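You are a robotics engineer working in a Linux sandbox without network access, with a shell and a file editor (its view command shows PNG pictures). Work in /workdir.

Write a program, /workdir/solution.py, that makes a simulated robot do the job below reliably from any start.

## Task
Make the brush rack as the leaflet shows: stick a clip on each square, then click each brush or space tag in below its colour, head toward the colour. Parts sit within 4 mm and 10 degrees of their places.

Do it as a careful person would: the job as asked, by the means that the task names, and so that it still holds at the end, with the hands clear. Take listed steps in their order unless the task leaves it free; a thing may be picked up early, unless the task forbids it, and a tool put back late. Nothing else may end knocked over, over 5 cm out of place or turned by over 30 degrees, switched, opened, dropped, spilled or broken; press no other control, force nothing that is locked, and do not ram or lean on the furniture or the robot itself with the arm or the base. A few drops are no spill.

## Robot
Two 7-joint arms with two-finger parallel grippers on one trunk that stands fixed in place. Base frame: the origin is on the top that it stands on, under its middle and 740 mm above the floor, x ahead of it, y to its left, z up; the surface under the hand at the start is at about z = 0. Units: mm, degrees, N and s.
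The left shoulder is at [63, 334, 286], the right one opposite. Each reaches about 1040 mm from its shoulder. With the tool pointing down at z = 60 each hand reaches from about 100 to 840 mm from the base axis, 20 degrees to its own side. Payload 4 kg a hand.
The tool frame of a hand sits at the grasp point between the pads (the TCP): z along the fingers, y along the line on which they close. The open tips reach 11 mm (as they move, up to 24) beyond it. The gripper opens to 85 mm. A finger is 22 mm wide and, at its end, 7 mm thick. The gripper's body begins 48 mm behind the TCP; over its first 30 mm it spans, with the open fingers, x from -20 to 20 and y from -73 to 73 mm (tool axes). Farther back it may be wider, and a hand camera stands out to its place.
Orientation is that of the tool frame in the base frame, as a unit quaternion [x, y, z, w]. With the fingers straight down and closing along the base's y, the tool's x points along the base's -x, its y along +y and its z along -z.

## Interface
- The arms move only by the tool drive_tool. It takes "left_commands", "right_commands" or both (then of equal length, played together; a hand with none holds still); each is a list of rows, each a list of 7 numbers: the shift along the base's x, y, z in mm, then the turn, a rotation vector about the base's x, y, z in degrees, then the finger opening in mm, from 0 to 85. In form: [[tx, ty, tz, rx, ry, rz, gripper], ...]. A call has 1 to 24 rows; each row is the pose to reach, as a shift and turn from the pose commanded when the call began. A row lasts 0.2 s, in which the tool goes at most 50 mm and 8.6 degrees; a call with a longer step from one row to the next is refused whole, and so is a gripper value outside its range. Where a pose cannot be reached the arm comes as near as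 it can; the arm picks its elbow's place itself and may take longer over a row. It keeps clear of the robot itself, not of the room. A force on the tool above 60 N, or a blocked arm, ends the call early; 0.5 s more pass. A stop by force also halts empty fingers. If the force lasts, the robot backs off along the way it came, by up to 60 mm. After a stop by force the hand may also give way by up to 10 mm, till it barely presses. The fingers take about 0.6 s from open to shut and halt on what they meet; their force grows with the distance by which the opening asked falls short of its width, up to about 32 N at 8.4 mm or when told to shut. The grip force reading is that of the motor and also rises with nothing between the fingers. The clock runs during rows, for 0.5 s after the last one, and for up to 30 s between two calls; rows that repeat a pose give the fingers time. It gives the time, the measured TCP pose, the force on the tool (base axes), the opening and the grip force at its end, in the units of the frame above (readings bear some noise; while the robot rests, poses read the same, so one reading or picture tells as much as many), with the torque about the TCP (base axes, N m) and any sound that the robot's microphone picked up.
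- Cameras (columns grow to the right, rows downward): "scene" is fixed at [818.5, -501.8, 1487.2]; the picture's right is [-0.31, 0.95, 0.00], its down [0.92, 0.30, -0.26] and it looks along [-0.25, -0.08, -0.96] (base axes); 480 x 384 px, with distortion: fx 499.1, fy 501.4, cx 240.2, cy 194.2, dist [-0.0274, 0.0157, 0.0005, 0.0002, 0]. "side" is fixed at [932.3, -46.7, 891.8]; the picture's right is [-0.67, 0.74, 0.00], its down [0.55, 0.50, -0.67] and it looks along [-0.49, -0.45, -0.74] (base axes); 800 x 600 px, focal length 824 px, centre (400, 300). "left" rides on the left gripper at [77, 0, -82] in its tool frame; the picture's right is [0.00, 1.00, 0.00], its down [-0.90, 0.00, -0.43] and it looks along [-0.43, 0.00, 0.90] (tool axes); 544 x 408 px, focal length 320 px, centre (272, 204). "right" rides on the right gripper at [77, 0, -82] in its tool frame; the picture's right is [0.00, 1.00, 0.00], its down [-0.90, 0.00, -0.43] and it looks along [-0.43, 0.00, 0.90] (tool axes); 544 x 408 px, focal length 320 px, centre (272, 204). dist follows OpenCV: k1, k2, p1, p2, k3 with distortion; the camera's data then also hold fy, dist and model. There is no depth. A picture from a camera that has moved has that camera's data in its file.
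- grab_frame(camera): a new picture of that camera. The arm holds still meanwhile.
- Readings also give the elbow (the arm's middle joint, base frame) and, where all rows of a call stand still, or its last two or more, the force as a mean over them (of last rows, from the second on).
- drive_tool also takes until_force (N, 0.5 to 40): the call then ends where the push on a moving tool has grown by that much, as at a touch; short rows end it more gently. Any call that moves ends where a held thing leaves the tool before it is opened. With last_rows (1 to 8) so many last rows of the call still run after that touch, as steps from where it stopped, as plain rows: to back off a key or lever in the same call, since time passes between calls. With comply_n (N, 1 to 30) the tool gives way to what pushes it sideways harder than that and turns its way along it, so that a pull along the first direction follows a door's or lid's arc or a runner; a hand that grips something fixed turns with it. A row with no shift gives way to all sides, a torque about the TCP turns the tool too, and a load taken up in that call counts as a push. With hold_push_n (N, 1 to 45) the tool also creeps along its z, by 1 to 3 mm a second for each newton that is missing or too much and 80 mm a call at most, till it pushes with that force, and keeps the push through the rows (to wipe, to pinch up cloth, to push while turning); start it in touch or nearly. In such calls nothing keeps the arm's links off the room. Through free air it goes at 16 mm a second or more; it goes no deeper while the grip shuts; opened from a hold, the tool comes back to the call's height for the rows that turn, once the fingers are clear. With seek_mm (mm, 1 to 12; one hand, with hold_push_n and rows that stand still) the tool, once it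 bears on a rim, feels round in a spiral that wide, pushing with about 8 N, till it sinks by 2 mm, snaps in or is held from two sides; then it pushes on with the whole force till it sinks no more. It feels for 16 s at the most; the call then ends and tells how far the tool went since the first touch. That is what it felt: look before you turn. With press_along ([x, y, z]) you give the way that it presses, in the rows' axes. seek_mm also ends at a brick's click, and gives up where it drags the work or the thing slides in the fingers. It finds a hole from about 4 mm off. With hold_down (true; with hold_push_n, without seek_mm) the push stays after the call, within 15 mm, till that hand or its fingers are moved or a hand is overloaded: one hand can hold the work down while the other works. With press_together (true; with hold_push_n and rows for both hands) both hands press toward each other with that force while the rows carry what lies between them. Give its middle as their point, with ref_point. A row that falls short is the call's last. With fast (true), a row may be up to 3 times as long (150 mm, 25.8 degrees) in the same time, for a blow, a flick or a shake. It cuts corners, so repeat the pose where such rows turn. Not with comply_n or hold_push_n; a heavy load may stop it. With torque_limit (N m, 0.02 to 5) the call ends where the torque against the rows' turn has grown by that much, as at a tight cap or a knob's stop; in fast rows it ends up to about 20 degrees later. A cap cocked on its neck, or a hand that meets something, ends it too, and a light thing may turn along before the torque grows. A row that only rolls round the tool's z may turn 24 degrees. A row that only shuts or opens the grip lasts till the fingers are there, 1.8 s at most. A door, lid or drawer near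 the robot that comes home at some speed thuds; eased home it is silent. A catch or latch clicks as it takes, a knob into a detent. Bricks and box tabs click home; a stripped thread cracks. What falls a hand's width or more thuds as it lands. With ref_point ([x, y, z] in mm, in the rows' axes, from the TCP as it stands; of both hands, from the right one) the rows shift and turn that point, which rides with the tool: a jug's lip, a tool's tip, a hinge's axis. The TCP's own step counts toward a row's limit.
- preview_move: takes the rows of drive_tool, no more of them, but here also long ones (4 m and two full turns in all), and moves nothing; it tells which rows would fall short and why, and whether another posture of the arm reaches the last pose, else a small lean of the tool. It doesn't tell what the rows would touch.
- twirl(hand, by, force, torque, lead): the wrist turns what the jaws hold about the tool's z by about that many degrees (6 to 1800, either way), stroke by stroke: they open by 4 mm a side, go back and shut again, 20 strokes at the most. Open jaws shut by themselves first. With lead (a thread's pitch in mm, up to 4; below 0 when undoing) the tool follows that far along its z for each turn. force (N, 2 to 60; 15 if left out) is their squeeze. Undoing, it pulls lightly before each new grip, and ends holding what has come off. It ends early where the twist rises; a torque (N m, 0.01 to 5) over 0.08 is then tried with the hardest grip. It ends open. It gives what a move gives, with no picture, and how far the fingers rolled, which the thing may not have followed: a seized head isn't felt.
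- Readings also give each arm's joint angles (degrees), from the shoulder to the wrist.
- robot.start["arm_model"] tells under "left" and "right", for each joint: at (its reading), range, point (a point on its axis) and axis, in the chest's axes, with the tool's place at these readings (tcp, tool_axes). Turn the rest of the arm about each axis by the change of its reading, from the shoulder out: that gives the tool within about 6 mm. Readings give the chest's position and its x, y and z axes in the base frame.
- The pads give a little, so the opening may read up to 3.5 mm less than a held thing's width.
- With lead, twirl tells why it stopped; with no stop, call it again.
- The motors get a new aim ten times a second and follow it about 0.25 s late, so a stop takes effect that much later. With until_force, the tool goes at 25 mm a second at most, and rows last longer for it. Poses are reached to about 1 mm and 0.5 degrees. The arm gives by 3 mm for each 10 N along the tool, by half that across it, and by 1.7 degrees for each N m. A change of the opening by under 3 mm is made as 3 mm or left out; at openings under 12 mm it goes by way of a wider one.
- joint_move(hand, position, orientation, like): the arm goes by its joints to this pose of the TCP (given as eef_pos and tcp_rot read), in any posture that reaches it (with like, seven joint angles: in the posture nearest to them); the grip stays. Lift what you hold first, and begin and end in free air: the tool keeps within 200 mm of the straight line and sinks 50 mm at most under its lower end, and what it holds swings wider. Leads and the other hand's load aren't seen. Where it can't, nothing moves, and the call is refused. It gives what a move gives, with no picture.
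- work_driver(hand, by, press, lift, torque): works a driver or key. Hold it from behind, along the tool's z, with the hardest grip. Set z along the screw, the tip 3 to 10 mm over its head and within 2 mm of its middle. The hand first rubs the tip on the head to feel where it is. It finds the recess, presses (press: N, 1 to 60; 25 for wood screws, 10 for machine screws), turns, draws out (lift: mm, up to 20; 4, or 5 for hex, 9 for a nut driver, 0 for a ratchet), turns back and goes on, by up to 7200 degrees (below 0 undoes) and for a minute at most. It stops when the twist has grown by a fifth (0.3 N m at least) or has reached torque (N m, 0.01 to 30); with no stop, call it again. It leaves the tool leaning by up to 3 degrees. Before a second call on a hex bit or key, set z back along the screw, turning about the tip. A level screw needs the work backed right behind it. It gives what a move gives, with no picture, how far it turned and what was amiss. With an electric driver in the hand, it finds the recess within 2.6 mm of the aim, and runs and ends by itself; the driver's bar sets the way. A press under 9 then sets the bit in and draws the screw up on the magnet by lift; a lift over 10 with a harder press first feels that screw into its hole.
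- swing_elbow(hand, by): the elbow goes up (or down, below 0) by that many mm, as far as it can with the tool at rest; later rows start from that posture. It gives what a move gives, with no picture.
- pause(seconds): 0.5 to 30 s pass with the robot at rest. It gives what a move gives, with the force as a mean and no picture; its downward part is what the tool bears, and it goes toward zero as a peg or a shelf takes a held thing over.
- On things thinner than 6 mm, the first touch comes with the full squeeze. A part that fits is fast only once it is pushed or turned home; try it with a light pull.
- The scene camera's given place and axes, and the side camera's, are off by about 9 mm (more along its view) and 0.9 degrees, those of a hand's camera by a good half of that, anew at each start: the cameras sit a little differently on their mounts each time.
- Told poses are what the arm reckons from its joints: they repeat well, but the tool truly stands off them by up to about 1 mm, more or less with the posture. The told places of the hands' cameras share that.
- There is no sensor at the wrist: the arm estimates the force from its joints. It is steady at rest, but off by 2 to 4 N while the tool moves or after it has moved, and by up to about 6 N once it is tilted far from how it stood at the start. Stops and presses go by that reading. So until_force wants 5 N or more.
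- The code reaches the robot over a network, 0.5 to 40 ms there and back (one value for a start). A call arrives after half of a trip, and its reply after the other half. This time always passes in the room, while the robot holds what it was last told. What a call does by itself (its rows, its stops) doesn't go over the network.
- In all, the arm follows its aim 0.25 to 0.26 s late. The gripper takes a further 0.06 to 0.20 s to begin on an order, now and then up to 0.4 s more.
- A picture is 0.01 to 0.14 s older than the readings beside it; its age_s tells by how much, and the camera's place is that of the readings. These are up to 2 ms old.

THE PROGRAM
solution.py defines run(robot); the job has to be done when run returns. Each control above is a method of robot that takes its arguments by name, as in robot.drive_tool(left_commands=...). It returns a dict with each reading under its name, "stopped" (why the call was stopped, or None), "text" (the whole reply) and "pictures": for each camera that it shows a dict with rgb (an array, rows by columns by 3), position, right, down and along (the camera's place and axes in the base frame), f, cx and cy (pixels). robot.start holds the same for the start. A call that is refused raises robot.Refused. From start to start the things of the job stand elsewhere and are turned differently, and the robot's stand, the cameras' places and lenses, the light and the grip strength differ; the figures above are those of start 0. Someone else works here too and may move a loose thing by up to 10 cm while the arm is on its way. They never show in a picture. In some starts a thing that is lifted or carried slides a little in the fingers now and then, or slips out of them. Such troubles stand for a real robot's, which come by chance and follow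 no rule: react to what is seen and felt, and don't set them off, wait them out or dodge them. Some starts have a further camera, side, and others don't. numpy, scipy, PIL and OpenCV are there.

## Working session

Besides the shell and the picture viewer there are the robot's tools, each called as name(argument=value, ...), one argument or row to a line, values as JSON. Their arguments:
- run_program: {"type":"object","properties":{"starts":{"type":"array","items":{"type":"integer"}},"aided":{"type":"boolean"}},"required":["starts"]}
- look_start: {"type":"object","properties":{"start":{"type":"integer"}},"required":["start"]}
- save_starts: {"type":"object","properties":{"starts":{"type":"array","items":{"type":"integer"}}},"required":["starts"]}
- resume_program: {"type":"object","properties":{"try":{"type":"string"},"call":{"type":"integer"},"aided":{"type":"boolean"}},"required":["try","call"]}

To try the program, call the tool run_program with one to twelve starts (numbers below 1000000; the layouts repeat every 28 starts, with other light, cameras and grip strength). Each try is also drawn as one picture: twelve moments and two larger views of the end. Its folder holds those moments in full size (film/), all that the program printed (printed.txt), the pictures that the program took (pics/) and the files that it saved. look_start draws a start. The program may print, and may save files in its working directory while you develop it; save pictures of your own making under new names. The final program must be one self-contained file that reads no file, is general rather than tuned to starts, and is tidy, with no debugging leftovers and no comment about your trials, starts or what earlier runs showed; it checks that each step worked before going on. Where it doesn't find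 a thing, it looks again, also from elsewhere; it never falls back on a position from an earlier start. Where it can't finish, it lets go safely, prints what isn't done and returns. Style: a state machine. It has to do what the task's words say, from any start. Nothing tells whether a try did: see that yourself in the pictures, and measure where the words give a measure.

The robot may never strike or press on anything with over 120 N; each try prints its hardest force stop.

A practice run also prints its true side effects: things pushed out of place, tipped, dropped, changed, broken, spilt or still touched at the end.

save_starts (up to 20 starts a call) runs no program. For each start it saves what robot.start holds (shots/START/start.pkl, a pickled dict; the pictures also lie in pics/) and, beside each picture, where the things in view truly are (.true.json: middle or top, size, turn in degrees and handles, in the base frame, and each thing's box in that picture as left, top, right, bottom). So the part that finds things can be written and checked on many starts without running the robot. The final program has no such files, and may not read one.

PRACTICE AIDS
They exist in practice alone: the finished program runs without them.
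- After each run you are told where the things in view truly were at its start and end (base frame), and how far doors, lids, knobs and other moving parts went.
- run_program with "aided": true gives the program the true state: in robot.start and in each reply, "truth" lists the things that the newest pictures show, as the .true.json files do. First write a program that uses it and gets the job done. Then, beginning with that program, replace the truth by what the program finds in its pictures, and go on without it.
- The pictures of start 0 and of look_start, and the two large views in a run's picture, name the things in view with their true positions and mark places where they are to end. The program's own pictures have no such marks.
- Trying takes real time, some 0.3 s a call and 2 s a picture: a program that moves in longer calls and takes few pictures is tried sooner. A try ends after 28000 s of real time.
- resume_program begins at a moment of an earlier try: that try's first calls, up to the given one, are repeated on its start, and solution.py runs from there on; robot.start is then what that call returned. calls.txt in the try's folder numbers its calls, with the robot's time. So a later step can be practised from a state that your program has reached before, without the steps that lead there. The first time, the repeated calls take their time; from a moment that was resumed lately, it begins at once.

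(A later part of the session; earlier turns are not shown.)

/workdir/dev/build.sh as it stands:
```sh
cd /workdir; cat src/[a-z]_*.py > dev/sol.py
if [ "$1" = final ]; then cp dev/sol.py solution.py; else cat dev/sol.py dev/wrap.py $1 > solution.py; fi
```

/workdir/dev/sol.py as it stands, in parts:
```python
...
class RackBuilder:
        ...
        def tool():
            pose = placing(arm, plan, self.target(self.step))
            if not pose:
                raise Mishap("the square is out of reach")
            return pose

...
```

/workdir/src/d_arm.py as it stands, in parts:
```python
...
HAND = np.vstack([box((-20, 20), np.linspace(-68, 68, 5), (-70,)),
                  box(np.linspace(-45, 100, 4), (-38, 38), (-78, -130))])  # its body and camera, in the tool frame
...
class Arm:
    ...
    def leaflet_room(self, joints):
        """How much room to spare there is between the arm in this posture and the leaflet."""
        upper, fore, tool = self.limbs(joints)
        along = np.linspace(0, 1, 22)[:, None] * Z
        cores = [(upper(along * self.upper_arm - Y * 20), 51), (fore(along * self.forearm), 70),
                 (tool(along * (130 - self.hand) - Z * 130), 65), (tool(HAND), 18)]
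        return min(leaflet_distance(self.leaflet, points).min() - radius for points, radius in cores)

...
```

```bash
cd /workdir; for s in 4 21; do grep -vE '^#[0-9]+ t|^ *$' runs/033_start$s/printed.txt | sed -E 's/lead ([a-z ]+) at [^]]*\] head [-0-9]+ tilt [0-9]+ z [-0-9.]+/\1/' | cut -c1-200; done
```

```text
     leads s1:0.92 b3:0.90 b0:0.89 b5:0.87 b6:0.86 b7:0.85 b2:0.85 s4:0.83 c:0.73 c:0.70 s2:0.64 c:0.64 c:0.64 c:0.58 c:0.54 c:0.47 c:0.43 s3:0.39 s1:0.39 s5:0.37 b0:0.31 c:0.29 c:0.23 s7:0.21 s4:0.19
     clip s 0.23 -> None | true brush [415.0, -181.0, 20.0] yaw 87.0 tilt 0
     clip s 0.29 -> None | true brush [415.0, -181.0, 20.0] yaw 87.0 tilt 0
     brush s 0.89 -> brush at [ 415.5 -181.3] head -3 tilt 0 z 8.0 s 0.90 | true brush [415.0, -181.0, 20.0] yaw 87.0 tilt 0
     brush s 0.86 -> brush at [ 405.5 -239.6] head 2 tilt 0 z 8.0 s 0.90 | true brush [405.0, -239.0, 20.0] yaw 92.0 tilt 0
     space tag s 0.92 -> space tag at [ 556.6 -262.3] head 166 tilt 0 z 8.0 s 0.90 | true tag [556.0, -262.0, 14.0] yaw -104.0 tilt 0
     brush s 0.90 -> brush at [ 410.6 -300.8] head -2 tilt 0 z 8.0 s 0.90 | true brush [410.0, -301.0, 20.0] yaw 88.0 tilt 0
     clip s 0.64 -> clip at [ 635.2 -311.1] head 140 tilt 0 z 8.0 s 0.46 | true clip [635.0, -311.0, 15.0] yaw 50.0 tilt 0
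     clip s 0.54 -> clip at [ 652.7 -382. ] head -72 tilt 25 z 6.1 s 0.48 | true clip [652.0, -382.0, 12.0] yaw -158.0 tilt 25
     PLAN hold 0 [-5. 67.  0. 45.  1. 84. 23.] room 29 lean 16 askew [0.8 3. ] bite 3.1 -> tilt 0 berth True 3.1s
     clip s 0.58 -> clip at [ 619.5 -431.7] head 159 tilt 0 z 8.0 s 0.31 | true clip [619.0, -432.0, 15.0] yaw -111.0 tilt 0
     clip s 0.15 -> None | true clip [639.0, -587.0, 15.0] yaw -175.0 tilt 0
     clip s 0.64 -> clip at [ 639.2 -587.3] head -86 tilt 0 z 8.0 s 0.44 | true clip [639.0, -587.0, 15.0] yaw -175.0 tilt 0
     clip s 0.47 -> clip at [ 659.6 -673.1] head 27 tilt 26 z 4.2 s 0.45 | true clip [660.0, -673.0, 11.0] yaw 117.0 tilt 24
     PLAN hold 0 [-29.  65.   0.  48.   3.  63. -36.] room 17 lean 5 askew [-0.1  1.4] bite 1.9 -> tilt 6 berth True 2.6s
     clip s 0.43 -> clip at [ 599.4 -738.6] head -147 tilt 8 z 8.3 s 0.35 | true clip [599.0, -738.0, 15.0] yaw 125.0 tilt 0
     PLAN hold 0 [-38.  71.   0.  34.  -2.  80. -18.] room 6 lean 5 askew [0.2 2.1] bite 4.4 -> tilt 0 berth True 1.3s
     clip s 0.16 -> None | true clip [599.0, -738.0, 15.0] yaw 125.0 tilt 0
     brush s 0.85 -> brush at [ 457.4 -790.9] head -171 tilt 0 z 8.0 s 0.88 | true brush [377.0, -848.0, 20.0] yaw 94.0 tilt 0
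     clip s 0.73 -> clip at [ 601.6 -808.9] head 31 tilt 0 z 8.0 s 0.48 | true clip [601.0, -809.0, 15.0] yaw 121.0 tilt 0
     PLAN hold 0 [-41.  70.   0.  36.   2.  70. -19.] room 9 lean 5 askew [ 0. -0.] bite 4.3 -> tilt 0 berth True 1.0s
     brush s 0.85 -> brush at [ 377.5 -847.9] head 4 tilt 0 z 8.0 s 0.89 | true brush [377.0, -848.0, 20.0] yaw 94.0 tilt 0
     space tag s 0.83 -> space tag at [ 614.1 -877.3] head 173 tilt 0 z 8.0 s 0.86 | true tag [614.0, -877.0, 14.0] yaw -97.0 tilt 0
     PLAN hold 0 [-50.  72.   0.  34. -11.  64.  46.] room 10 lean 15 askew [-0.  0.] bite 3.6 -> tilt 0 berth True 0.7s
     clip s 0.70 -> clip at [ 565.4 -927. ] head 67 tilt 0 z 8.0 s 0.47 | true clip [565.0, -927.0, 15.0] yaw -23.0 tilt 0
     PLAN hold 0 [-53.  74.   0.  27.  -8.  66.  32.] room 6 lean 15 askew [-0. -0.] bite 4.3 -> tilt 0 berth True 1.5s
     brush s 0.87 -> brush at [ 452.  -990.9] head -61 tilt 5 z 5.0 s 0.89 | true brush [452.0, -991.0, 16.0] yaw 29.0 tilt 5
     PLAN hold 0 [-59.  77.   0.  23.   1.  65.  -3.] room 4 lean 15 askew [ 0.6 -2.4] bite 4.6 -> tilt 0 berth True 0.9s
SUMMARY calls 114 sim 218 s real 175 s mishaps 0 fitted 0
SPENT {'drive_tool': 2, 'joint_move': 121, 'grab_frame': 22}
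     leads b0:0.91 b5:0.90 b6:0.89 b3:0.89 b2:0.87 s1:0.87 b7:0.83 s4:0.73 c:0.68 c:0.68 c:0.66 c:0.54 c:0.53 c:0.53 c:0.50 c:0.44 s1:0.39 s2:0.35 s3:0.32 b0:0.27 c:0.25 c:0.24 c:0.24 c:0.19 c:0.18 c:
     clip s 0.19 -> None | true brush [316.0, -287.0, 20.0] yaw -80.0 tilt 0
     clip s 0.25 -> None | true brush [316.0, -287.0, 20.0] yaw -80.0 tilt 0
     brush s 0.91 -> brush at [ 315.3 -287.1] head -170 tilt 0 z 8.0 s 0.92 | true brush [316.0, -287.0, 20.0] yaw -80.0 tilt 0
     PLAN hold 0 [ 10.  31.   0. 137.   0.  22.   0.] room 23 lean 10 askew [0. 0.] bite 3.4 -> tilt 0 berth True 0.9s
     space tag s 0.87 -> space tag at [ 463.2 -310.6] head 50 tilt 0 z 8.0 s 0.89 | true tag [463.0, -310.0, 14.0] yaw 140.0 tilt 0
     brush s 0.89 -> brush at [ 300. -341.] head 3 tilt 0 z 8.0 s 0.90 | true brush [300.0, -341.0, 20.0] yaw 93.0 tilt 0
     PLAN hold 0 [ -2.  31.   0. 134.   1.  20.   3.] room 23 lean 5 askew [-0. -0.] bite 3.6 -> tilt 0 berth True 0.7s
     brush s 0.89 -> brush at [ 305.6 -401.9] head -1 tilt 0 z 8.0 s 0.90 | true brush [305.0, -402.0, 20.0] yaw 89.0 tilt 0
     clip s 0.68 -> clip at [ 424.6 -415.2] head -120 tilt 0 z 8.0 s 0.45 | true clip [425.0, -415.0, 15.0] yaw 150.0 tilt 0
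     clip s 0.66 -> clip at [ 504.8 -425.1] head 53 tilt 0 z 8.0 s 0.47 | true clip [505.0, -425.0, 15.0] yaw 143.0 tilt 0
     clip s 0.53 -> clip at [ 549.  -437.1] head 72 tilt 24 z 5.3 s 0.49 | true clip [549.0, -437.0, 12.0] yaw -21.0 tilt 23
     PLAN hold 0 [ -9.  43.   0.  99.  10.  34. -18.] room 23 lean 7 askew [-0.2  2. ] bite 2.4 -> tilt 3 berth True 3.5s
     clip s 0.50 -> clip at [ 479.5 -521.5] head 33 tilt 0 z 8.0 s 0.44 | true clip [480.0, -521.0, 15.0] yaw 123.0 tilt 0
     clip s 0.53 -> clip at [ 529.4 -588.2] head 74 tilt 0 z 8.0 s 0.41 | true clip [530.0, -588.0, 15.0] yaw -16.0 tilt 0
     clip s 0.44 -> clip at [ 557.2 -662.5] head 75 tilt 24 z 4.8 s 0.47 | true clip [557.0, -662.0, 11.0] yaw 164.0 tilt 23
     PLAN hold 0 [-32.  66.   0.  47.   4.  82.  15.] room 17 lean 15 askew [-0.1 -0.5] bite 2.9 -> tilt 0 berth True 2.2s
     clip s 0.24 -> None | true clip [480.0, -843.0, 15.0] yaw 163.0 tilt 0
     clip s 0.54 -> clip at [ 480.1 -843.5] head 73 tilt 0 z 8.0 s 0.41 | true clip [480.0, -843.0, 15.0] yaw 163.0 tilt 0
     clip s 0.24 -> clip at [ 241.6 -841.2] head 5 tilt 9 z 16.6 s 0.23 | true brush [384.0, -948.0, 20.0] yaw -96.0 tilt 0
     PLAN hold 0 [-65.  43.   0. 100.  22.  27. -39.] room 24 lean 16 askew [-0.2  0.7] bite 2.4 -> tilt 0 berth True 2.7s
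     clip s 0.68 -> clip at [ 451.7 -902. ] head -1 tilt 0 z 8.0 s 0.52 | true clip [452.0, -902.0, 15.0] yaw 89.0 tilt 0
     brush s 0.87 -> brush at [ 383.1 -948.5] head 174 tilt 0 z 8.0 s 0.91 | true brush [384.0, -948.0, 20.0] yaw -96.0 tilt 0
     brush s 0.83 -> brush at [  530.6 -1033.1] head -84 tilt 0 z 8.0 s 0.86 | true clip [452.0, -902.0, 15.0] yaw 89.0 tilt 0
     PLAN hold 1 [-50.  73.   0.  31.  13.  60. -40.] room 3 lean 20 askew [ 0. -0.] bite 6.3 -> tilt 0 berth True 1.9s
     space tag s 0.73 -> space tag at [  374.5 -1089.2] head -15 tilt 18 z 7.7 s 0.82 | true tag [374.0, -1089.0, 11.0] yaw 74.0 tilt 15
     PLAN hold 1 [-80.  67.   0.  60. -54.  35.  71.] room 0 lean 41 askew [-16.1 -24.5] bite 6.4 -> tilt 0 berth True 1.9s
     brush s 0.90 -> brush at [  200.5 -1096.2] head -49 tilt 168 z 18.7 s 0.89 | true brush [200.0, -1095.0, 6.0] yaw -139.0 tilt 173
     PLAN hold 0 [-84.  67.   0.  53. -24.  35.  55.] room 1 lean 30 askew [ 2.8 -4.9] bite 3.6 -> tilt 145 berth True 3.6s
SUMMARY calls 114 sim 249 s real 207 s mishaps 0 fitted 0
SPENT {'drive_tool': 3, 'joint_move': 144, 'grab_frame': 24}
```

```bash
cd /workdir; python - <<'E'
def sub(f,a,b):
    s=open(f).read(); assert s.count(a)==1,(f,a,s.count(a)); open(f,'w').write(s.replace(a,b))
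sub('src/d_arm.py',"""        along = np.linspace(0, 1, 22)[:, None] * Z
        cores = [(upper(along * self.upper_arm - Y * 20), 51), (fore(along * self.forearm), 70),
                 (tool(along * (130 - self.hand) - Z * 130), 65), (tool(HAND), 18)]
""","""        cores = [(upper(np.linspace(Z * 50, Z * self.upper_arm, 24) - Y * 20), 51),
                 (fore(np.linspace(0, Z * self.forearm, 12)), 70),
                 (tool(np.linspace(-Z * self.hand, -Z * 130, 8)), 65), (tool(HAND), 18)]
""")
E
cat > dev/ed.py <<'E'
def sub(f,a,b):
    import glob
    f=glob.glob('/workdir/src/%s_*.py'%f)[0] if len(f)==1 else f
    s=open(f).read(); assert s.count(a)==1,(f,a,s.count(a)); open(f,'w').write(s.replace(a,b))
E
sh dev/build.sh dev/e_collect.py
```

```text
(no output)
```

run_program(
  starts=[0,1,2,3,5,6,7,8,9,10,11,12],
  aided=true,
)

```text
start 0: the program ran to its end; ended at 236 s after 114 calls; force stops 0; side effects: none; picture: runs/034_start0/film.png
truly, at the start (base frame, mm): beaded brush frame middle [332.0, -650.0, 15.0], turned 90.0 degrees; adhesive brush clip middle [491.0, -943.0, 15.0], turned 127.0 degrees; adhesive brush clip middle [413.0, -893.0, 15.0], turned -115.0 degrees; adhesive brush clip middle [527.0, -585.0, 15.0], turned 73.0 degrees; adhesive brush clip middle [540.0, -808.0, 15.0], turned 171.0 degrees; adhesive brush clip middle [544.0, -870.0, 15.0], turned 155.0 degrees; adhesive brush clip middle [498.0, -875.0, 15.0], turned -105.0 degrees; adhesive brush clip middle [500.0, -530.0, 15.0], turned 90.0 degrees; adhesive brush clip middle [417.0, -409.0, 15.0], turned -58.0 degrees; ink brush middle [434.0, -226.0, 18.0], turned 164.0 degrees; space tag middle [528.0, -396.0, 14.0], turned -94.0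 degrees; ink brush middle [248.0, -1049.0, 20.0], turned 69.0 degrees; ink brush middle [419.0, -345.0, 20.0], turned 94.0 degrees; space tag middle [447.0, -973.0, 14.0], turned 176.0 degrees; ink brush middle [410.0, -1084.0, 17.0], turned 104.0 degrees; ink brush middle [242.0, -230.0, 19.0], turned 96.0 degrees
truly, at the end (base frame, mm): beaded brush frame middle [332.0, -650.0, 15.0], turned 90.0 degrees; adhesive brush clip middle [491.0, -943.0, 15.0], turned 127.0 degrees; adhesive brush clip middle [413.0, -893.0, 15.0], turned -115.0 degrees; adhesive brush clip middle [527.0, -585.0, 15.0], turned 73.0 degrees; adhesive brush clip middle [540.0, -808.0, 15.0], turned 171.0 degrees; adhesive brush clip middle [544.0, -870.0, 15.0], turned 155.0 degrees; adhesive brush clip middle [498.0, -875.0, 15.0], turned -105.0 degrees; adhesive brush clip middle [500.0, -530.0, 15.0], turned 90.0 degrees; adhesive brush clip middle [417.0, -409.0, 15.0], turned -58.0 degrees; ink brush middle [434.0, -226.0, 18.0], turned 164.0 degrees; space tag middle [528.0, -396.0, 14.0], turned -94.0 degrees; ink brush middle [248.0, -1049.0, 20.0], turned 69.0 degrees; ink brush middle [419.0, -345.0, 20.0], turned 94.0 degrees; space tag middle [447.0, -973.0, 14.0], turned 176.0 degrees; ink brush middle [410.0, -1084.0, 17.0], turned 104.0 degrees; ink brush middle [242.0, -230.0, 19.0], turned 96.0 degrees

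start 1: the program ran to its end; ended at 235 s after 111 calls; force stops 0; side effects: none; picture: runs/034_start1/film.png
truly, at the start (base frame, mm): beaded brush frame middle [332.0, -650.0, 15.0], turned 90.0 degrees; adhesive brush clip middle [558.0, -900.0, 11.0], turned -141.0 degrees; adhesive brush clip middle [541.0, -565.0, 15.0], turned -22.0 degrees; adhesive brush clip middle [519.0, -435.0, 15.0], turned -175.0 degrees; adhesive brush clip middle [559.0, -854.0, 11.0], turned -161.0 degrees; adhesive brush clip middle [477.0, -875.0, 15.0], turned -10.0 degrees; adhesive brush clip middle [507.0, -657.0, 15.0], turned 21.0 degrees; adhesive brush clip middle [500.0, -530.0, 15.0], turned 90.0 degrees; adhesive brush clip middle [405.0, -228.0, 15.0], turned -136.0 degrees; ink brush middle [290.0, -274.0, 20.0], turned 91.0 degrees; space tag middle [508.0, -299.0, 14.0], turned 128.0 degrees; ink brush middle [314.0, -961.0, 20.0], turned 88.0 degrees; ink brush middle [310.0, -401.0, 20.0], turned 88.0 degrees; space tag middle [464.0, -1003.0, 14.0], turned 56.0 degrees; ink brush middle [353.0, -1084.0, 16.0], turned 71.0 degrees; ink brush middle [305.0, -339.0, 20.0], turned 92.0 degrees
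truly, at the end (base frame, mm): beaded brush frame middle [332.0, -650.0, 15.0], turned 90.0 degrees; adhesive brush clip middle [558.0, -900.0, 11.0], turned -141.0 degrees; adhesive brush clip middle [541.0, -565.0, 15.0], turned -22.0 degrees; adhesive brush clip middle [519.0, -435.0, 15.0], turned -175.0 degrees; adhesive brush clip middle [559.0, -854.0, 11.0], turned -161.0 degrees; adhesive brush clip middle [477.0, -875.0, 15.0], turned -10.0 degrees; adhesive brush clip middle [507.0, -657.0, 15.0], turned 21.0 degrees; adhesive brush clip middle [500.0, -530.0, 15.0], turned 90.0 degrees; adhesive brush clip middle [405.0, -228.0, 15.0], turned -136.0 degrees; ink brush middle [290.0, -274.0, 20.0], turned 91.0 degrees; space tag middle [508.0, -299.0, 14.0], turned 128.0 degrees; ink brush middle [314.0, -961.0, 20.0], turned 88.0 degrees; ink brush middle [310.0, -401.0, 20.0], turned 88.0 degrees; space tag middle [464.0, -1003.0, 14.0], turned 56.0 degrees; ink brush middle [353.0, -1084.0, 16.0], turned 71.0 degrees; ink brush middle [305.0, -339.0, 20.0], turned 92.0 degrees

start 2: the program ran to its end; ended at 242 s after 115 calls; force stops 0; side effects: none; picture: runs/034_start2/film.png
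truly, at the start (base frame, mm): beaded brush frame middle [332.0, -650.0, 15.0], turned 90.0 degrees; adhesive brush clip middle [535.0, -616.0, 15.0], turned 86.0 degrees; adhesive brush clip middle [459.0, -1031.0, 15.0], turned -124.0 degrees; adhesive brush clip middle [528.0, -687.0, 15.0], turned -175.0 degrees; adhesive brush clip middle [496.0, -538.0, 15.0], turned 108.0 degrees; adhesive brush clip middle [482.0, -768.0, 15.0], turned 98.0 degrees; adhesive brush clip middle [495.0, -826.0, 15.0], turned -155.0 degrees; adhesive brush clip middle [483.0, -433.0, 15.0], turned -54.0 degrees; adhesive brush clip middle [454.0, -375.0, 15.0], turned 99.0 degrees; ink brush middle [240.0, -228.0, 20.0], turned -95.0 degrees; space tag middle [563.0, -291.0, 6.0], turned -3.0 degrees; ink brush middle [339.0, -1083.0, 17.0], turned -107.0 degrees; ink brush middle [310.0, -401.0, 20.0], turned 88.0 degrees; space tag middle [522.0, -942.0, 14.0], turned -28.0 degrees; ink brush middle [234.0, -975.0, 18.0], turned 74.0 degrees; ink brush middle [305.0, -339.0, 20.0], turned 92.0 degrees
truly, at the end (base frame, mm): beaded brush frame middle [332.0, -650.0, 15.0], turned 90.0 degrees; adhesive brush clip middle [535.0, -616.0, 15.0], turned 86.0 degrees; adhesive brush clip middle [459.0, -1031.0, 15.0], turned -124.0 degrees; adhesive brush clip middle [528.0, -687.0, 15.0], turned -175.0 degrees; adhesive brush clip middle [496.0, -538.0, 15.0], turned 108.0 degrees; adhesive brush clip middle [482.0, -768.0, 15.0], turned 98.0 degrees; adhesive brush clip middle [495.0, -826.0, 15.0], turned -155.0 degrees; adhesive brush clip middle [483.0, -433.0, 15.0], turned -54.0 degrees; adhesive brush clip middle [454.0, -375.0, 15.0], turned 99.0 degrees; ink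 brush middle [240.0, -228.0, 20.0], turned -95.0 degrees; space tag middle [563.0, -291.0, 6.0], turned -3.0 degrees; ink brush middle [339.0, -1083.0, 17.0], turned -107.0 degrees; ink brush middle [310.0, -401.0, 20.0], turned 88.0 degrees; space tag middle [522.0, -942.0, 14.0], turned -28.0 degrees; ink brush middle [234.0, -975.0, 18.0], turned 74.0 degrees; ink brush middle [305.0, -339.0, 20.0], turned 92.0 degrees

start 3: the program ran to its end; ended at 244 s after 112 calls; force stops 0; side effects: none; picture: runs/034_start3/film.png
truly, at the start (base frame, mm): beaded brush frame middle [327.0, -663.0, 15.0], turned 89.0 degrees; adhesive brush clip middle [504.0, -577.0, 15.0], turned 21.0 degrees; adhesive brush clip middle [545.0, -979.0, 11.0], turned 64.0 degrees; adhesive brush clip middle [524.0, -703.0, 15.0], turned 60.0 degrees; adhesive brush clip middle [548.0, -807.0, 11.0], turned -5.0 degrees; adhesive brush clip middle [490.0, -852.0, 15.0], turned -8.0 degrees; adhesive brush clip middle [542.0, -325.0, 15.0], turned 10.0 degrees; adhesive brush clip middle [457.0, -411.0, 15.0], turned 83.0 degrees; adhesive brush clip middle [500.0, -301.0, 15.0], turned 59.0 degrees; ink brush middle [269.0, -261.0, 20.0], turned -110.0 degrees; space tag middle [411.0, -233.0, 14.0], turned 22.0 degrees; ink brush middle [357.0, -1084.0, 20.0], turned 85.0 degrees; ink brush middle [327.0, -403.0, 20.0], turned 89.0 degrees; space tag middle [453.0, -923.0, 14.0], turned 70.0 degrees; ink brush middle [405.0, -1022.0, 20.0], turned -106.0 degrees; ink brush middle [306.0, -352.0, 20.0], turned 91.0 degrees
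truly, at the end (base frame, mm): beaded brush frame middle [327.0, -663.0, 15.0], turned 89.0 degrees; adhesive brush clip middle [504.0, -577.0, 15.0], turned 21.0 degrees; adhesive brush clip middle [545.0, -979.0, 11.0], turned 64.0 degrees; adhesive brush clip middle [524.0, -703.0, 15.0], turned 60.0 degrees; adhesive brush clip middle [548.0, -807.0, 11.0], turned -5.0 degrees; adhesive brush clip middle [490.0, -852.0, 15.0], turned -8.0 degrees; adhesive brush clip middle [542.0, -325.0, 15.0], turned 10.0 degrees; adhesive brush clip middle [457.0, -411.0, 15.0], turned 83.0 degrees; adhesive brush clip middle [500.0, -301.0, 15.0], turned 59.0 degrees; ink brush middle [269.0, -261.0, 20.0], turned -110.0 degrees; space tag middle [411.0, -233.0, 14.0], turned 22.0 degrees; ink brush middle [357.0, -1084.0, 20.0], turned 85.0 degrees; ink brush middle [327.0, -403.0, 20.0], turned 89.0 degrees; space tag middle [453.0, -923.0, 14.0], turned 70.0 degrees; ink brush middle [405.0, -1022.0, 20.0], turned -106.0 degrees; ink brush middle [306.0, -352.0, 20.0], turned 91.0 degrees

start 5: the program ran to its end; ended at 265 s after 117 calls; force stops 0; side effects: none; picture: runs/034_start5/film.png
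truly, at the start (base frame, mm): beaded brush frame middle [332.0, -650.0, 15.0], turned 90.0 degrees; adhesive brush clip middle [393.0, -1035.0, 15.0], turned 169.0 degrees; adhesive brush clip middle [530.0, -887.0, 15.0], turned -165.0 degrees; adhesive brush clip middle [557.0, -710.0, 11.0], turned -5.0 degrees; adhesive brush clip middle [508.0, -518.0, 15.0], turned -175.0 degrees; adhesive brush clip middle [517.0, -421.0, 15.0], turned 127.0 degrees; adhesive brush clip middle [512.0, -556.0, 15.0], turned -83.0 degrees; adhesive brush clip middle [507.0, -259.0, 15.0], turned 34.0 degrees; adhesive brush clip middle [348.0, -338.0, 15.0], turned 62.0 degrees; ink brush middle [279.0, -293.0, 20.0], turned 87.0 degrees; space tag middle [515.0, -342.0, 14.0], turned -91.0 degrees; ink brush middle [249.0, -987.0, 20.0], turned -144.0 degrees; ink brush middle [210.0, -380.0, 17.0], turned 76.0 degrees; space tag middle [341.0, -943.0, 14.0], turned -14.0 degrees; ink brush middle [476.0, -1069.0, 19.0], turned -24.0 degrees; ink brush middle [300.0, -238.0, 20.0], turned -93.0 degrees
truly, at the end (base frame, mm): beaded brush frame middle [332.0, -650.0, 15.0], turned 90.0 degrees; adhesive brush clip middle [393.0, -1035.0, 15.0], turned 169.0 degrees; adhesive brush clip middle [530.0, -887.0, 15.0], turned -165.0 degrees; adhesive brush clip middle [557.0, -710.0, 11.0], turned -5.0 degrees; adhesive brush clip middle [508.0, -518.0, 15.0], turned -175.0 degrees; adhesive brush clip middle [517.0, -421.0, 15.0], turned 127.0 degrees; adhesive brush clip middle [512.0, -556.0, 15.0], turned -83.0 degrees; adhesive brush clip middle [507.0, -259.0, 15.0], turned 34.0 degrees; adhesive brush clip middle [348.0, -338.0, 15.0], turned 62.0 degrees; ink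 brush middle [279.0, -293.0, 20.0], turned 87.0 degrees; space tag middle [515.0, -342.0, 14.0], turned -91.0 degrees; ink brush middle [249.0, -987.0, 20.0], turned -144.0 degrees; ink brush middle [210.0, -380.0, 17.0], turned 76.0 degrees; space tag middle [341.0, -943.0, 14.0], turned -14.0 degrees; ink brush middle [476.0, -1069.0, 19.0], turned -24.0 degrees; ink brush middle [300.0, -238.0, 20.0], turned -93.0 degrees

start 6: the program ran to its end; ended at 261 s after 115 calls; force stops 0; side effects: none; picture: runs/034_start6/film.png
truly, at the start (base frame, mm): beaded brush frame middle [332.0, -650.0, 15.0], turned 90.0 degrees; adhesive brush clip middle [408.0, -891.0, 15.0], turned -28.0 degrees; adhesive brush clip middle [411.0, -1006.0, 15.0], turned 13.0 degrees; adhesive brush clip middle [550.0, -600.0, 13.0], turned 100.0 degrees; adhesive brush clip middle [556.0, -863.0, 11.0], turned -44.0 degrees; adhesive brush clip middle [544.0, -816.0, 15.0], turned -140.0 degrees; adhesive brush clip middle [502.0, -466.0, 15.0], turned 37.0 degrees; adhesive brush clip middle [419.0, -421.0, 15.0], turned 103.0 degrees; adhesive brush clip middle [494.0, -365.0, 15.0], turned 100.0 degrees; ink brush middle [363.0, -233.0, 20.0], turned -81.0 degrees; space tag middle [534.0, -264.0, 14.0], turned -35.0 degrees; ink brush middle [225.0, -1087.0, 12.0], turned 83.0 degrees; ink brush middle [265.0, -386.0, 20.0], turned 87.0 degrees; space tag middle [502.0, -1013.0, 14.0], turned 99.0 degrees; ink brush middle [193.0, -960.0, 12.0], turned 2.0 degrees; ink brush middle [305.0, -339.0, 20.0], turned 92.0 degrees
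truly, at the end (base frame, mm): beaded brush frame middle [332.0, -650.0, 15.0], turned 90.0 degrees; adhesive brush clip middle [408.0, -891.0, 15.0], turned -28.0 degrees; adhesive brush clip middle [411.0, -1006.0, 15.0], turned 13.0 degrees; adhesive brush clip middle [550.0, -600.0, 13.0], turned 100.0 degrees; adhesive brush clip middle [556.0, -863.0, 11.0], turned -44.0 degrees; adhesive brush clip middle [544.0, -816.0, 15.0], turned -140.0 degrees; adhesive brush clip middle [502.0, -466.0, 15.0], turned 37.0 degrees; adhesive brush clip middle [419.0, -421.0, 15.0], turned 103.0 degrees; adhesive brush clip middle [494.0, -365.0, 15.0], turned 100.0 degrees; ink brush middle [388.0, -287.0, 20.0], turned -80.0 degrees; space tag middle [534.0, -264.0, 14.0], turned -35.0 degrees; ink brush middle [225.0, -1087.0, 12.0], turned 83.0 degrees; ink brush middle [265.0, -386.0, 20.0], turned 87.0 degrees; space tag middle [502.0, -1013.0, 14.0], turned 99.0 degrees; ink brush middle [193.0, -960.0, 12.0], turned 2.0 degrees; ink brush middle [305.0, -339.0, 20.0], turned 92.0 degrees

start 7: the program ran to its end; ended at 238 s after 112 calls; force stops 0; side effects: none; picture: runs/034_start7/film.png
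truly, at the start (base frame, mm): beaded brush frame middle [326.0, -643.0, 15.0], turned 90.0 degrees; adhesive brush clip middle [328.0, -1083.0, 11.0], turned -109.0 degrees; adhesive brush clip middle [454.0, -931.0, 15.0], turned 166.0 degrees; adhesive brush clip middle [532.0, -876.0, 15.0], turned 110.0 degrees; adhesive brush clip middle [546.0, -768.0, 13.0], turned 146.0 degrees; adhesive brush clip middle [519.0, -615.0, 15.0], turned -170.0 degrees; adhesive brush clip middle [487.0, -673.0, 15.0], turned 139.0 degrees; adhesive brush clip middle [449.0, -289.0, 15.0], turned 7.0 degrees; adhesive brush clip middle [480.0, -719.0, 15.0], turned 91.0 degrees; ink brush middle [397.0, -227.0, 20.0], turned -88.0 degrees; space tag middle [508.0, -548.0, 14.0], turned 76.0 degrees; ink brush middle [381.0, -1099.0, 16.0], turned -7.0 degrees; ink brush middle [303.0, -393.0, 20.0], turned 88.0 degrees; space tag middle [440.0, -1022.0, 14.0], turned 10.0 degrees; ink brush middle [236.0, -1057.0, 18.0], turned 136.0 degrees; ink brush middle [298.0, -332.0, 20.0], turned 92.0 degrees
truly, at the end (base frame, mm): beaded brush frame middle [326.0, -643.0, 15.0], turned 90.0 degrees; adhesive brush clip middle [328.0, -1083.0, 11.0], turned -109.0 degrees; adhesive brush clip middle [454.0, -931.0, 15.0], turned 166.0 degrees; adhesive brush clip middle [532.0, -876.0, 15.0], turned 110.0 degrees; adhesive brush clip middle [546.0, -768.0, 13.0], turned 146.0 degrees; adhesive brush clip middle [519.0, -615.0, 15.0], turned -170.0 degrees; adhesive brush clip middle [487.0, -673.0, 15.0], turned 139.0 degrees; adhesive brush clip middle [449.0, -289.0, 15.0], turned 7.0 degrees; adhesive brush clip middle [480.0, -719.0, 15.0], turned 91.0 degrees; ink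 brush middle [397.0, -227.0, 20.0], turned -88.0 degrees; space tag middle [508.0, -548.0, 14.0], turned 76.0 degrees; ink brush middle [381.0, -1099.0, 16.0], turned -7.0 degrees; ink brush middle [303.0, -393.0, 20.0], turned 88.0 degrees; space tag middle [440.0, -1022.0, 14.0], turned 10.0 degrees; ink brush middle [236.0, -1057.0, 18.0], turned 136.0 degrees; ink brush middle [298.0, -332.0, 20.0], turned 92.0 degrees

start 8: the program ran to its end; ended at 222 s after 108 calls; force stops 0; side effects: none; picture: runs/034_start8/film.png
truly, at the start (base frame, mm): beaded brush frame middle [432.0, -550.0, 15.0], turned 90.0 degrees; adhesive brush clip middle [591.0, -545.0, 15.0], turned -109.0 degrees; adhesive brush clip middle [655.0, -602.0, 11.0], turned 85.0 degrees; adhesive brush clip middle [581.0, -620.0, 15.0], turned 163.0 degrees; adhesive brush clip middle [618.0, -790.0, 15.0], turned -98.0 degrees; adhesive brush clip middle [482.0, -315.0, 15.0], turned -89.0 degrees; adhesive brush clip middle [607.0, -743.0, 15.0], turned 145.0 degrees; adhesive brush clip middle [548.0, -137.0, 15.0], turned 83.0 degrees; adhesive brush clip middle [509.0, -248.0, 15.0], turned -2.0 degrees; ink brush middle [435.0, -153.0, 20.0], turned -111.0 degrees; space tag middle [623.0, -186.0, 14.0], turned -25.0 degrees; ink brush middle [596.0, -939.0, 20.0], turned 99.0 degrees; ink brush middle [370.0, -311.0, 20.0], turned 87.0 degrees; space tag middle [613.0, -846.0, 14.0], turned 101.0 degrees; ink brush middle [325.0, -945.0, 20.0], turned -55.0 degrees; ink brush middle [385.0, -243.0, 20.0], turned -86.0 degrees
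truly, at the end (base frame, mm): beaded brush frame middle [432.0, -550.0, 15.0], turned 90.0 degrees; adhesive brush clip middle [591.0, -545.0, 15.0], turned -109.0 degrees; adhesive brush clip middle [655.0, -602.0, 11.0], turned 85.0 degrees; adhesive brush clip middle [581.0, -620.0, 15.0], turned 163.0 degrees; adhesive brush clip middle [618.0, -790.0, 15.0], turned -98.0 degrees; adhesive brush clip middle [482.0, -315.0, 15.0], turned -89.0 degrees; adhesive brush clip middle [607.0, -743.0, 15.0], turned 145.0 degrees; adhesive brush clip middle [548.0, -137.0, 15.0], turned 83.0 degrees; adhesive brush clip middle [509.0, -248.0, 15.0], turned -2.0 degrees; ink brush middle [435.0, -153.0, 20.0], turned -111.0 degrees; space tag middle [623.0, -186.0, 14.0], turned -25.0 degrees; ink brush middle [596.0, -939.0, 20.0], turned 99.0 degrees; ink brush middle [370.0, -311.0, 20.0], turned 87.0 degrees; space tag middle [533.0, -861.0, 14.0], turned 102.0 degrees; ink brush middle [325.0, -945.0, 20.0], turned -55.0 degrees; ink brush middle [385.0, -243.0, 20.0], turned -86.0 degrees

start 9: the program ran to its end; ended at 243 s after 115 calls; force stops 0; side effects: none; picture: runs/034_start9/film.png
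truly, at the start (base frame, mm): beaded brush frame middle [332.0, -600.0, 15.0], turned 90.0 degrees; adhesive brush clip middle [481.0, -579.0, 15.0], turned -26.0 degrees; adhesive brush clip middle [536.0, -890.0, 15.0], turned -136.0 degrees; adhesive brush clip middle [544.0, -582.0, 15.0], turned -29.0 degrees; adhesive brush clip middle [556.0, -622.0, 11.0], turned -80.0 degrees; adhesive brush clip middle [557.0, -481.0, 11.0], turned -70.0 degrees; adhesive brush clip middle [517.0, -314.0, 15.0], turned 51.0 degrees; adhesive brush clip middle [469.0, -282.0, 15.0], turned -7.0 degrees; adhesive brush clip middle [507.0, -370.0, 15.0], turned 84.0 degrees; ink brush middle [315.0, -231.0, 20.0], turned 87.0 degrees; space tag middle [515.0, -229.0, 14.0], turned -100.0 degrees; ink brush middle [315.0, -911.0, 20.0], turned 88.0 degrees; ink brush middle [310.0, -351.0, 20.0], turned 88.0 degrees; space tag middle [510.0, -964.0, 14.0], turned -87.0 degrees; ink brush middle [289.0, -1025.0, 17.0], turned -137.0 degrees; ink brush middle [305.0, -289.0, 20.0], turned 92.0 degrees
truly, at the end (base frame, mm): beaded brush frame middle [332.0, -600.0, 15.0], turned 90.0 degrees; adhesive brush clip middle [481.0, -579.0, 15.0], turned -26.0 degrees; adhesive brush clip middle [536.0, -890.0, 15.0], turned -136.0 degrees; adhesive brush clip middle [544.0, -582.0, 15.0], turned -29.0 degrees; adhesive brush clip middle [556.0, -622.0, 11.0], turned -80.0 degrees; adhesive brush clip middle [557.0, -481.0, 11.0], turned -70.0 degrees; adhesive brush clip middle [517.0, -314.0, 15.0], turned 51.0 degrees; adhesive brush clip middle [469.0, -282.0, 15.0], turned -7.0 degrees; adhesive brush clip middle [507.0, -370.0, 15.0], turned 84.0 degrees; ink brush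 middle [315.0, -231.0, 20.0], turned 87.0 degrees; space tag middle [515.0, -229.0, 14.0], turned -100.0 degrees; ink brush middle [315.0, -911.0, 20.0], turned 88.0 degrees; ink brush middle [310.0, -351.0, 20.0], turned 88.0 degrees; space tag middle [510.0, -964.0, 14.0], turned -87.0 degrees; ink brush middle [289.0, -1025.0, 17.0], turned -137.0 degrees; ink brush middle [305.0, -289.0, 20.0], turned 92.0 degrees

start 10: the program ran to its end; ended at 252 s after 113 calls; force stops 0; side effects: none; picture: runs/034_start10/film.png
truly, at the start (base frame, mm): beaded brush frame middle [330.0, -655.0, 15.0], turned 90.0 degrees; adhesive brush clip middle [487.0, -916.0, 15.0], turned 4.0 degrees; adhesive brush clip middle [519.0, -1044.0, 15.0], turned -18.0 degrees; adhesive brush clip middle [479.0, -639.0, 15.0], turned -1.0 degrees; adhesive brush clip middle [422.0, -904.0, 15.0], turned 50.0 degrees; adhesive brush clip middle [506.0, -850.0, 15.0], turned 7.0 degrees; adhesive brush clip middle [481.0, -395.0, 15.0], turned 7.0 degrees; adhesive brush clip middle [511.0, -487.0, 15.0], turned 77.0 degrees; adhesive brush clip middle [557.0, -628.0, 11.0], turned -18.0 degrees; ink brush middle [312.0, -286.0, 20.0], turned 87.0 degrees; space tag middle [518.0, -303.0, 14.0], turned 166.0 degrees; ink brush middle [281.0, -915.0, 20.0], turned 109.0 degrees; ink brush middle [331.0, -412.0, 20.0], turned -78.0 degrees; space tag middle [494.0, -978.0, 14.0], turned 52.0 degrees; ink brush middle [304.0, -1024.0, 20.0], turned 93.0 degrees; ink brush middle [319.0, -332.0, 20.0], turned -86.0 degrees
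truly, at the end (base frame, mm): beaded brush frame middle [330.0, -655.0, 15.0], turned 90.0 degrees; adhesive brush clip middle [487.0, -916.0, 15.0], turned 4.0 degrees; adhesive brush clip middle [519.0, -1044.0, 15.0], turned -18.0 degrees; adhesive brush clip middle [479.0, -639.0, 15.0], turned -1.0 degrees; adhesive brush clip middle [422.0, -904.0, 15.0], turned 50.0 degrees; adhesive brush clip middle [506.0, -850.0, 15.0], turned 7.0 degrees; adhesive brush clip middle [481.0, -395.0, 15.0], turned 7.0 degrees; adhesive brush clip middle [511.0, -487.0, 15.0], turned 77.0 degrees; adhesive brush clip middle [557.0, -628.0, 11.0], turned -18.0 degrees; ink brush middle [312.0, -286.0, 20.0], turned 87.0 degrees; space tag middle [518.0, -303.0, 14.0], turned 166.0 degrees; ink brush middle [281.0, -915.0, 20.0], turned 109.0 degrees; ink brush middle [331.0, -412.0, 20.0], turned -78.0 degrees; space tag middle [494.0, -978.0, 14.0], turned 52.0 degrees; ink brush middle [304.0, -1024.0, 20.0], turned 93.0 degrees; ink brush middle [319.0, -332.0, 20.0], turned -86.0 degrees

start 11: the program ran to its end; ended at 237 s after 113 calls; force stops 0; side effects: none; picture: runs/034_start11/film.png
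truly, at the start (base frame, mm): beaded brush frame middle [332.0, -650.0, 15.0], turned 90.0 degrees; adhesive brush clip middle [528.0, -923.0, 15.0], turned 33.0 degrees; adhesive brush clip middle [551.0, -785.0, 13.0], turned -28.0 degrees; adhesive brush clip middle [544.0, -643.0, 15.0], turned 101.0 degrees; adhesive brush clip middle [502.0, -565.0, 15.0], turned 2.0 degrees; adhesive brush clip middle [539.0, -507.0, 15.0], turned -161.0 degrees; adhesive brush clip middle [560.0, -704.0, 7.0], turned -25.0 degrees; adhesive brush clip middle [495.0, -258.0, 15.0], turned -76.0 degrees; adhesive brush clip middle [427.0, -302.0, 15.0], turned -151.0 degrees; ink brush middle [315.0, -281.0, 20.0], turned 87.0 degrees; space tag middle [520.0, -383.0, 14.0], turned 118.0 degrees; ink brush middle [483.0, -1035.0, 20.0], turned -120.0 degrees; ink brush middle [310.0, -401.0, 20.0], turned 88.0 degrees; space tag middle [317.0, -953.0, 14.0], turned 84.0 degrees; ink brush middle [277.0, -1091.0, 16.0], turned 30.0 degrees; ink brush middle [305.0, -339.0, 20.0], turned 92.0 degrees
truly, at the end (base frame, mm): beaded brush frame middle [332.0, -650.0, 15.0], turned 90.0 degrees; adhesive brush clip middle [528.0, -923.0, 15.0], turned 33.0 degrees; adhesive brush clip middle [551.0, -785.0, 13.0], turned -28.0 degrees; adhesive brush clip middle [544.0, -643.0, 15.0], turned 101.0 degrees; adhesive brush clip middle [502.0, -565.0, 15.0], turned 2.0 degrees; adhesive brush clip middle [539.0, -507.0, 15.0], turned -161.0 degrees; adhesive brush clip middle [560.0, -704.0, 7.0], turned -25.0 degrees; adhesive brush clip middle [495.0, -258.0, 15.0], turned -76.0 degrees; adhesive brush clip middle [427.0, -302.0, 15.0], turned -151.0 degrees; ink brush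 middle [315.0, -281.0, 20.0], turned 87.0 degrees; space tag middle [520.0, -383.0, 14.0], turned 118.0 degrees; ink brush middle [483.0, -1035.0, 20.0], turned -120.0 degrees; ink brush middle [310.0, -401.0, 20.0], turned 88.0 degrees; space tag middle [317.0, -953.0, 14.0], turned 84.0 degrees; ink brush middle [277.0, -1091.0, 16.0], turned 30.0 degrees; ink brush middle [305.0, -339.0, 20.0], turned 92.0 degrees

start 12: the program ran to its end; ended at 263 s after 120 calls; force stops 0; side effects: none; picture: runs/034_start12/film.png
truly, at the start (base frame, mm): beaded brush frame middle [332.0, -650.0, 15.0], turned 90.0 degrees; adhesive brush clip middle [560.0, -730.0, 11.0], turned 138.0 degrees; adhesive brush clip middle [554.0, -806.0, 12.0], turned 109.0 degrees; adhesive brush clip middle [505.0, -798.0, 15.0], turned 137.0 degrees; adhesive brush clip middle [532.0, -430.0, 15.0], turned 27.0 degrees; adhesive brush clip middle [342.0, -887.0, 15.0], turned -129.0 degrees; adhesive brush clip middle [471.0, -415.0, 15.0], turned -116.0 degrees; adhesive brush clip middle [561.0, -476.0, 10.0], turned 121.0 degrees; adhesive brush clip middle [394.0, -365.0, 15.0], turned -13.0 degrees; ink brush middle [235.0, -262.0, 18.0], turned 111.0 degrees; space tag middle [478.0, -296.0, 14.0], turned -109.0 degrees; ink brush middle [529.0, -920.0, 20.0], turned -177.0 degrees; ink brush middle [338.0, -411.0, 20.0], turned -95.0 degrees; space tag middle [345.0, -1027.0, 14.0], turned -72.0 degrees; ink brush middle [200.0, -1038.0, 16.0], turned -14.0 degrees; ink brush middle [292.0, -338.0, 20.0], turned 92.0 degrees
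truly, at the end (base frame, mm): beaded brush frame middle [332.0, -650.0, 15.0], turned 90.0 degrees; adhesive brush clip middle [560.0, -730.0, 11.0], turned 138.0 degrees; adhesive brush clip middle [554.0, -806.0, 12.0], turned 109.0 degrees; adhesive brush clip middle [505.0, -798.0, 15.0], turned 137.0 degrees; adhesive brush clip middle [532.0, -430.0, 15.0], turned 27.0 degrees; adhesive brush clip middle [342.0, -887.0, 15.0], turned -129.0 degrees; adhesive brush clip middle [471.0, -415.0, 15.0], turned -116.0 degrees; adhesive brush clip middle [561.0, -476.0, 10.0], turned 121.0 degrees; adhesive brush clip middle [394.0, -365.0, 15.0], turned -13.0 degrees; ink brush middle [235.0, -262.0, 18.0], turned 111.0 degrees; space tag middle [478.0, -296.0, 14.0], turned -109.0 degrees; ink brush middle [529.0, -920.0, 20.0], turned -177.0 degrees; ink brush middle [338.0, -411.0, 20.0], turned -95.0 degrees; space tag middle [345.0, -1027.0, 14.0], turned -72.0 degrees; ink brush middle [200.0, -1038.0, 16.0], turned -14.0 degrees; ink brush middle [292.0, -338.0, 20.0], turned 92.0 degrees
```

```bash
cd /workdir; cat > dev/cdig.py <<'E'
import sys,glob,re
for d in sorted(sum((glob.glob('/workdir/runs/%s_*'%a) for a in sys.argv[1:]),[]),key=lambda d:int(d.split('start')[-1])):
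    L=[l.strip() for l in open(d+'/printed.txt') if l.strip()]; out=[]; n=0; last=''
    for l in L:
        if l.startswith('lead '):
            last=l; m=re.search(r'-> (\w[\w ]*) at \[ *([-\d.]+) +([-\d.]+) *\] head (\S+) tilt (\d+) z (\S+) s (\S+) \| true (\w+) \[([-\d.]+), ([-\d.]+).* tilt (\d+)',l)
            if m:
                e=((float(m[2])-float(m[9]))**2+(float(m[3])-float(m[10]))**2)**.5; last='%s (%s,%s) head %s tilt %s'%m.groups()[:5]
                if m[1]=='clip':
                    if e>3: out.append('FALSE '+last+' s '+m[7])
                    else: n+=1
                if e<3 and abs(int(m[5])-int(m[11]))>7: out.append('TILT '+last+' true '+m[11]+' s '+m[7])
            else:
                m=re.search(r'lead (\w[\w ]*) at \[ *([-\d.]+) +([-\d.]+) *\].* s (\S+) ->',l)
                if float(m[4])>0.3: out.append('LOST %s %s %s %s'%m.groups())
        elif l.startswith('PLAN'):
            m=re.search(r'hold (\d).*room (\S+) lean (\d+) (askew.*)',l)
            if not m or int(m[3])>22 or m[1]!='0' or 'False' in l: out.append(last+(' h%s room %s lean %s %s'%m.groups() if m else ' NONE'))
        elif not re.match(r'#\d+ t|leads|SUMM|SPENT',l): out.append(l[:200])
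    print('==',d.split('start')[-1],'clips',n); [print('   ',o.replace(' berth True','')) for o in out]
E
python dev/cdig.py 034
```

```text
== 0 clips 8
    FALSE clip (227.4,-472.7) head 87 tilt 23 s 0.18
    FALSE clip (493.3,-834.2) head 94 tilt 15 s 0.19
    TILT clip (491.5,-944.1) head -143 tilt 9 true 0 s 0.46
    brush (410.9,-1084.) head 14 tilt 6 h4 room 29 lean 21 askew [ 0. -0.] bite 5.3 -> tilt 8 5.7s
== 1 clips 8
    clip (558.1,-899.7) head -54 tilt 16 h1 room 36 lean 16 askew [-1.9  7.2] bite 4.9 -> tilt 1 10.6s
    brush (353.8,-1082.1) head -18 tilt 16 h1 room 6 lean 20 askew [  5.3 -14.7] bite 9.3 -> tilt 0 6.0s
== 2 clips 8
    FALSE clip (221.4,-831.7) head -90 tilt 104 s 0.24
    clip (221.4,-831.7) head -90 tilt 104 h2 room 15 lean 0 askew [-0.  -2.4] bite 3.6 -> tilt 49 12.2s
    space tag (520.6,-941.9) head -118 tilt 0 h0 room 64 lean 30 askew [0. 0.] bite 3.1 -> tilt 0 1.3s
    clip (458.1,-1031.5) head 146 tilt 0 h1 room 48 lean 20 askew [-0.  0.] bite 4.4 -> tilt 5 8.9s
    brush (337.1,-1083.2) head 163 tilt 5 h0 room 30 lean 25 askew [ 0.1 -0.3] bite 4.3 -> tilt 0 2.5s
== 3 clips 8
    FALSE clip (215.6,-731.2) head -88 tilt 21 s 0.22
    clip (545.,-979.7) head -28 tilt 19 h1 room 13 lean 21 askew [-0.5  1.5] bite 2.6 -> tilt 2 13.4s
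    brush (357.7,-1085.) head -5 tilt 0 h4 room 1 lean 15 askew [ 0. -0.] bite 5.3 -> tilt 0 3.3s
== 5 clips 8
    FALSE clip (445.9,-458.9) head -97 tilt 27 s 0.20
    clip (445.9,-458.9) head -97 tilt 27 h1 room 81 lean 27 askew [15.8 -0.1] bite 4.4 -> tilt 0 16.4s
    FALSE clip (228.2,-839.2) head 97 tilt 19 s 0.20
    brush (476.3,-1069.) head -114 tilt 3 h1 room 58 lean 30 askew [-1.6  2.8] bite 6.9 -> tilt 0 2.5s
    brush (266.4,-1089.) head -178 tilt 66 h4 room 33 lean 20 askew [-0.3  0.9] bite 5.6 -> tilt 31 3.5s
== 6 clips 8
    FALSE clip (221.4,-464.7) head -96 tilt 23 s 0.21
    FALSE clip (493.7,-834.3) head 93 tilt 11 s 0.21
    brush (193.,-960.6) head -89 tilt 0 h4 room 24 lean 0 askew [-0.  0.] bite 5.3 -> tilt 0 6.5s
    clip (410.9,-1006.) head -77 tilt 0 h1 room 22 lean 10 askew [-0. -0.] bite 4.4 -> tilt 0 4.2s
    space tag (502.,-1013.2) head 9 tilt 0 h0 room 16 lean 35 askew [-12.2  -8.5] bite 2.9 -> tilt 0 1.9s
    brush (226.,-1087.3) head -7 tilt 1 h1 room 1 lean 11 askew [ 1.  -5.5] bite 7.4 -> tilt 0 2.0s
== 7 clips 8
    brush (380.9,-1098.7) head -97 tilt 5 h0 room 42 lean 35 askew [ 1.6 -2.2] bite 4.6 -> tilt 0 1.8s
== 8 clips 8
    #30 REFUSED joint_move it found no way there; nothing moved {'hand': 'right', 'position': [401.6426358436807, 94.59552515542988, 90.03512822867101], 'like': [62.05532242794966, 47.4212382945295, 0.0, 
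    choose, the clip of square 1: the arm didn't get where it was sent
    FALSE clip (310.1,-346.) head -177 tilt 116 s 0.26
    clip (310.1,-346.) head -177 tilt 116 h3 room 41 lean 16 askew [1.7 6.3] bite -2.8 -> tilt 46 2.3s
    clip (655.,-602.7) head 175 tilt 27 h1 room 31 lean 15 askew [ 0.1 -0.4] bite 3.7 -> tilt 7 2.7s
    LOST space tag 612.7 -846. 0.88
    brush (597.,-939.4) head 10 tilt 1 h0 room 3 lean 30 askew [-13.4  -6.7] bite 5.4 -> tilt 0 7.8s
== 9 clips 8
    clip (556.1,-481.2) head 23 tilt 19 h1 room 55 lean 16 askew [ 0.4 -1.6] bite 4.3 -> tilt 8 4.0s
    clip (555.1,-622.4) head 12 tilt 19 h1 room 47 lean 11 askew [ 0.  -0.1] bite 3.4 -> tilt 4 7.5s
    FALSE clip (492.8,-784.4) head 1 tilt 8 s 0.20
    FALSE clip (331.6,-1072.3) head -138 tilt 25 s 0.20
    clip (331.6,-1072.3) head -138 tilt 25 NONE
== 10 clips 9
    TILT clip (518.4,-300.6) head -24 tilt 28 true 0 s 0.21
    clip (518.4,-300.6) head -24 tilt 28 h1 room 90 lean 21 askew [-28.8   2. ] bite -3.4 -> tilt 0 5.0s
    FALSE clip (217.5,-564.9) head 90 tilt 8 s 0.21
    clip (519.,-1043.7) head 72 tilt 0 h0 room 19 lean 35 askew [-0. -0.] bite 4.3 -> tilt 0 2.8s
    brush (260.8,-1082.6) head -4 tilt 2 h0 room 1 lean 25 askew [-13.   -7.4] bite 5.5 -> tilt 0 2.1s
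== 11 clips 8
    clip (528.,-923.8) head -57 tilt 0 h1 room 84 lean 10 askew [ 0. -0.] bite 4.4 -> tilt 0 8.1s
== 12 clips 8
    TILT space tag (345.1,-1027.) head -162 tilt 10 true 0 s 0.77
    brush (200.5,-1037.6) head -104 tilt 6 h1 room 15 lean 0 askew [ 0.  -3.3] bite 7.0 -> tilt 0 2.6s
    brush (501.4,-1053.2) head -13 tilt 0 h1 room 3 lean 25 askew [ 2.1 -4.5] bite 5.9 -> tilt 0 3.0s
```

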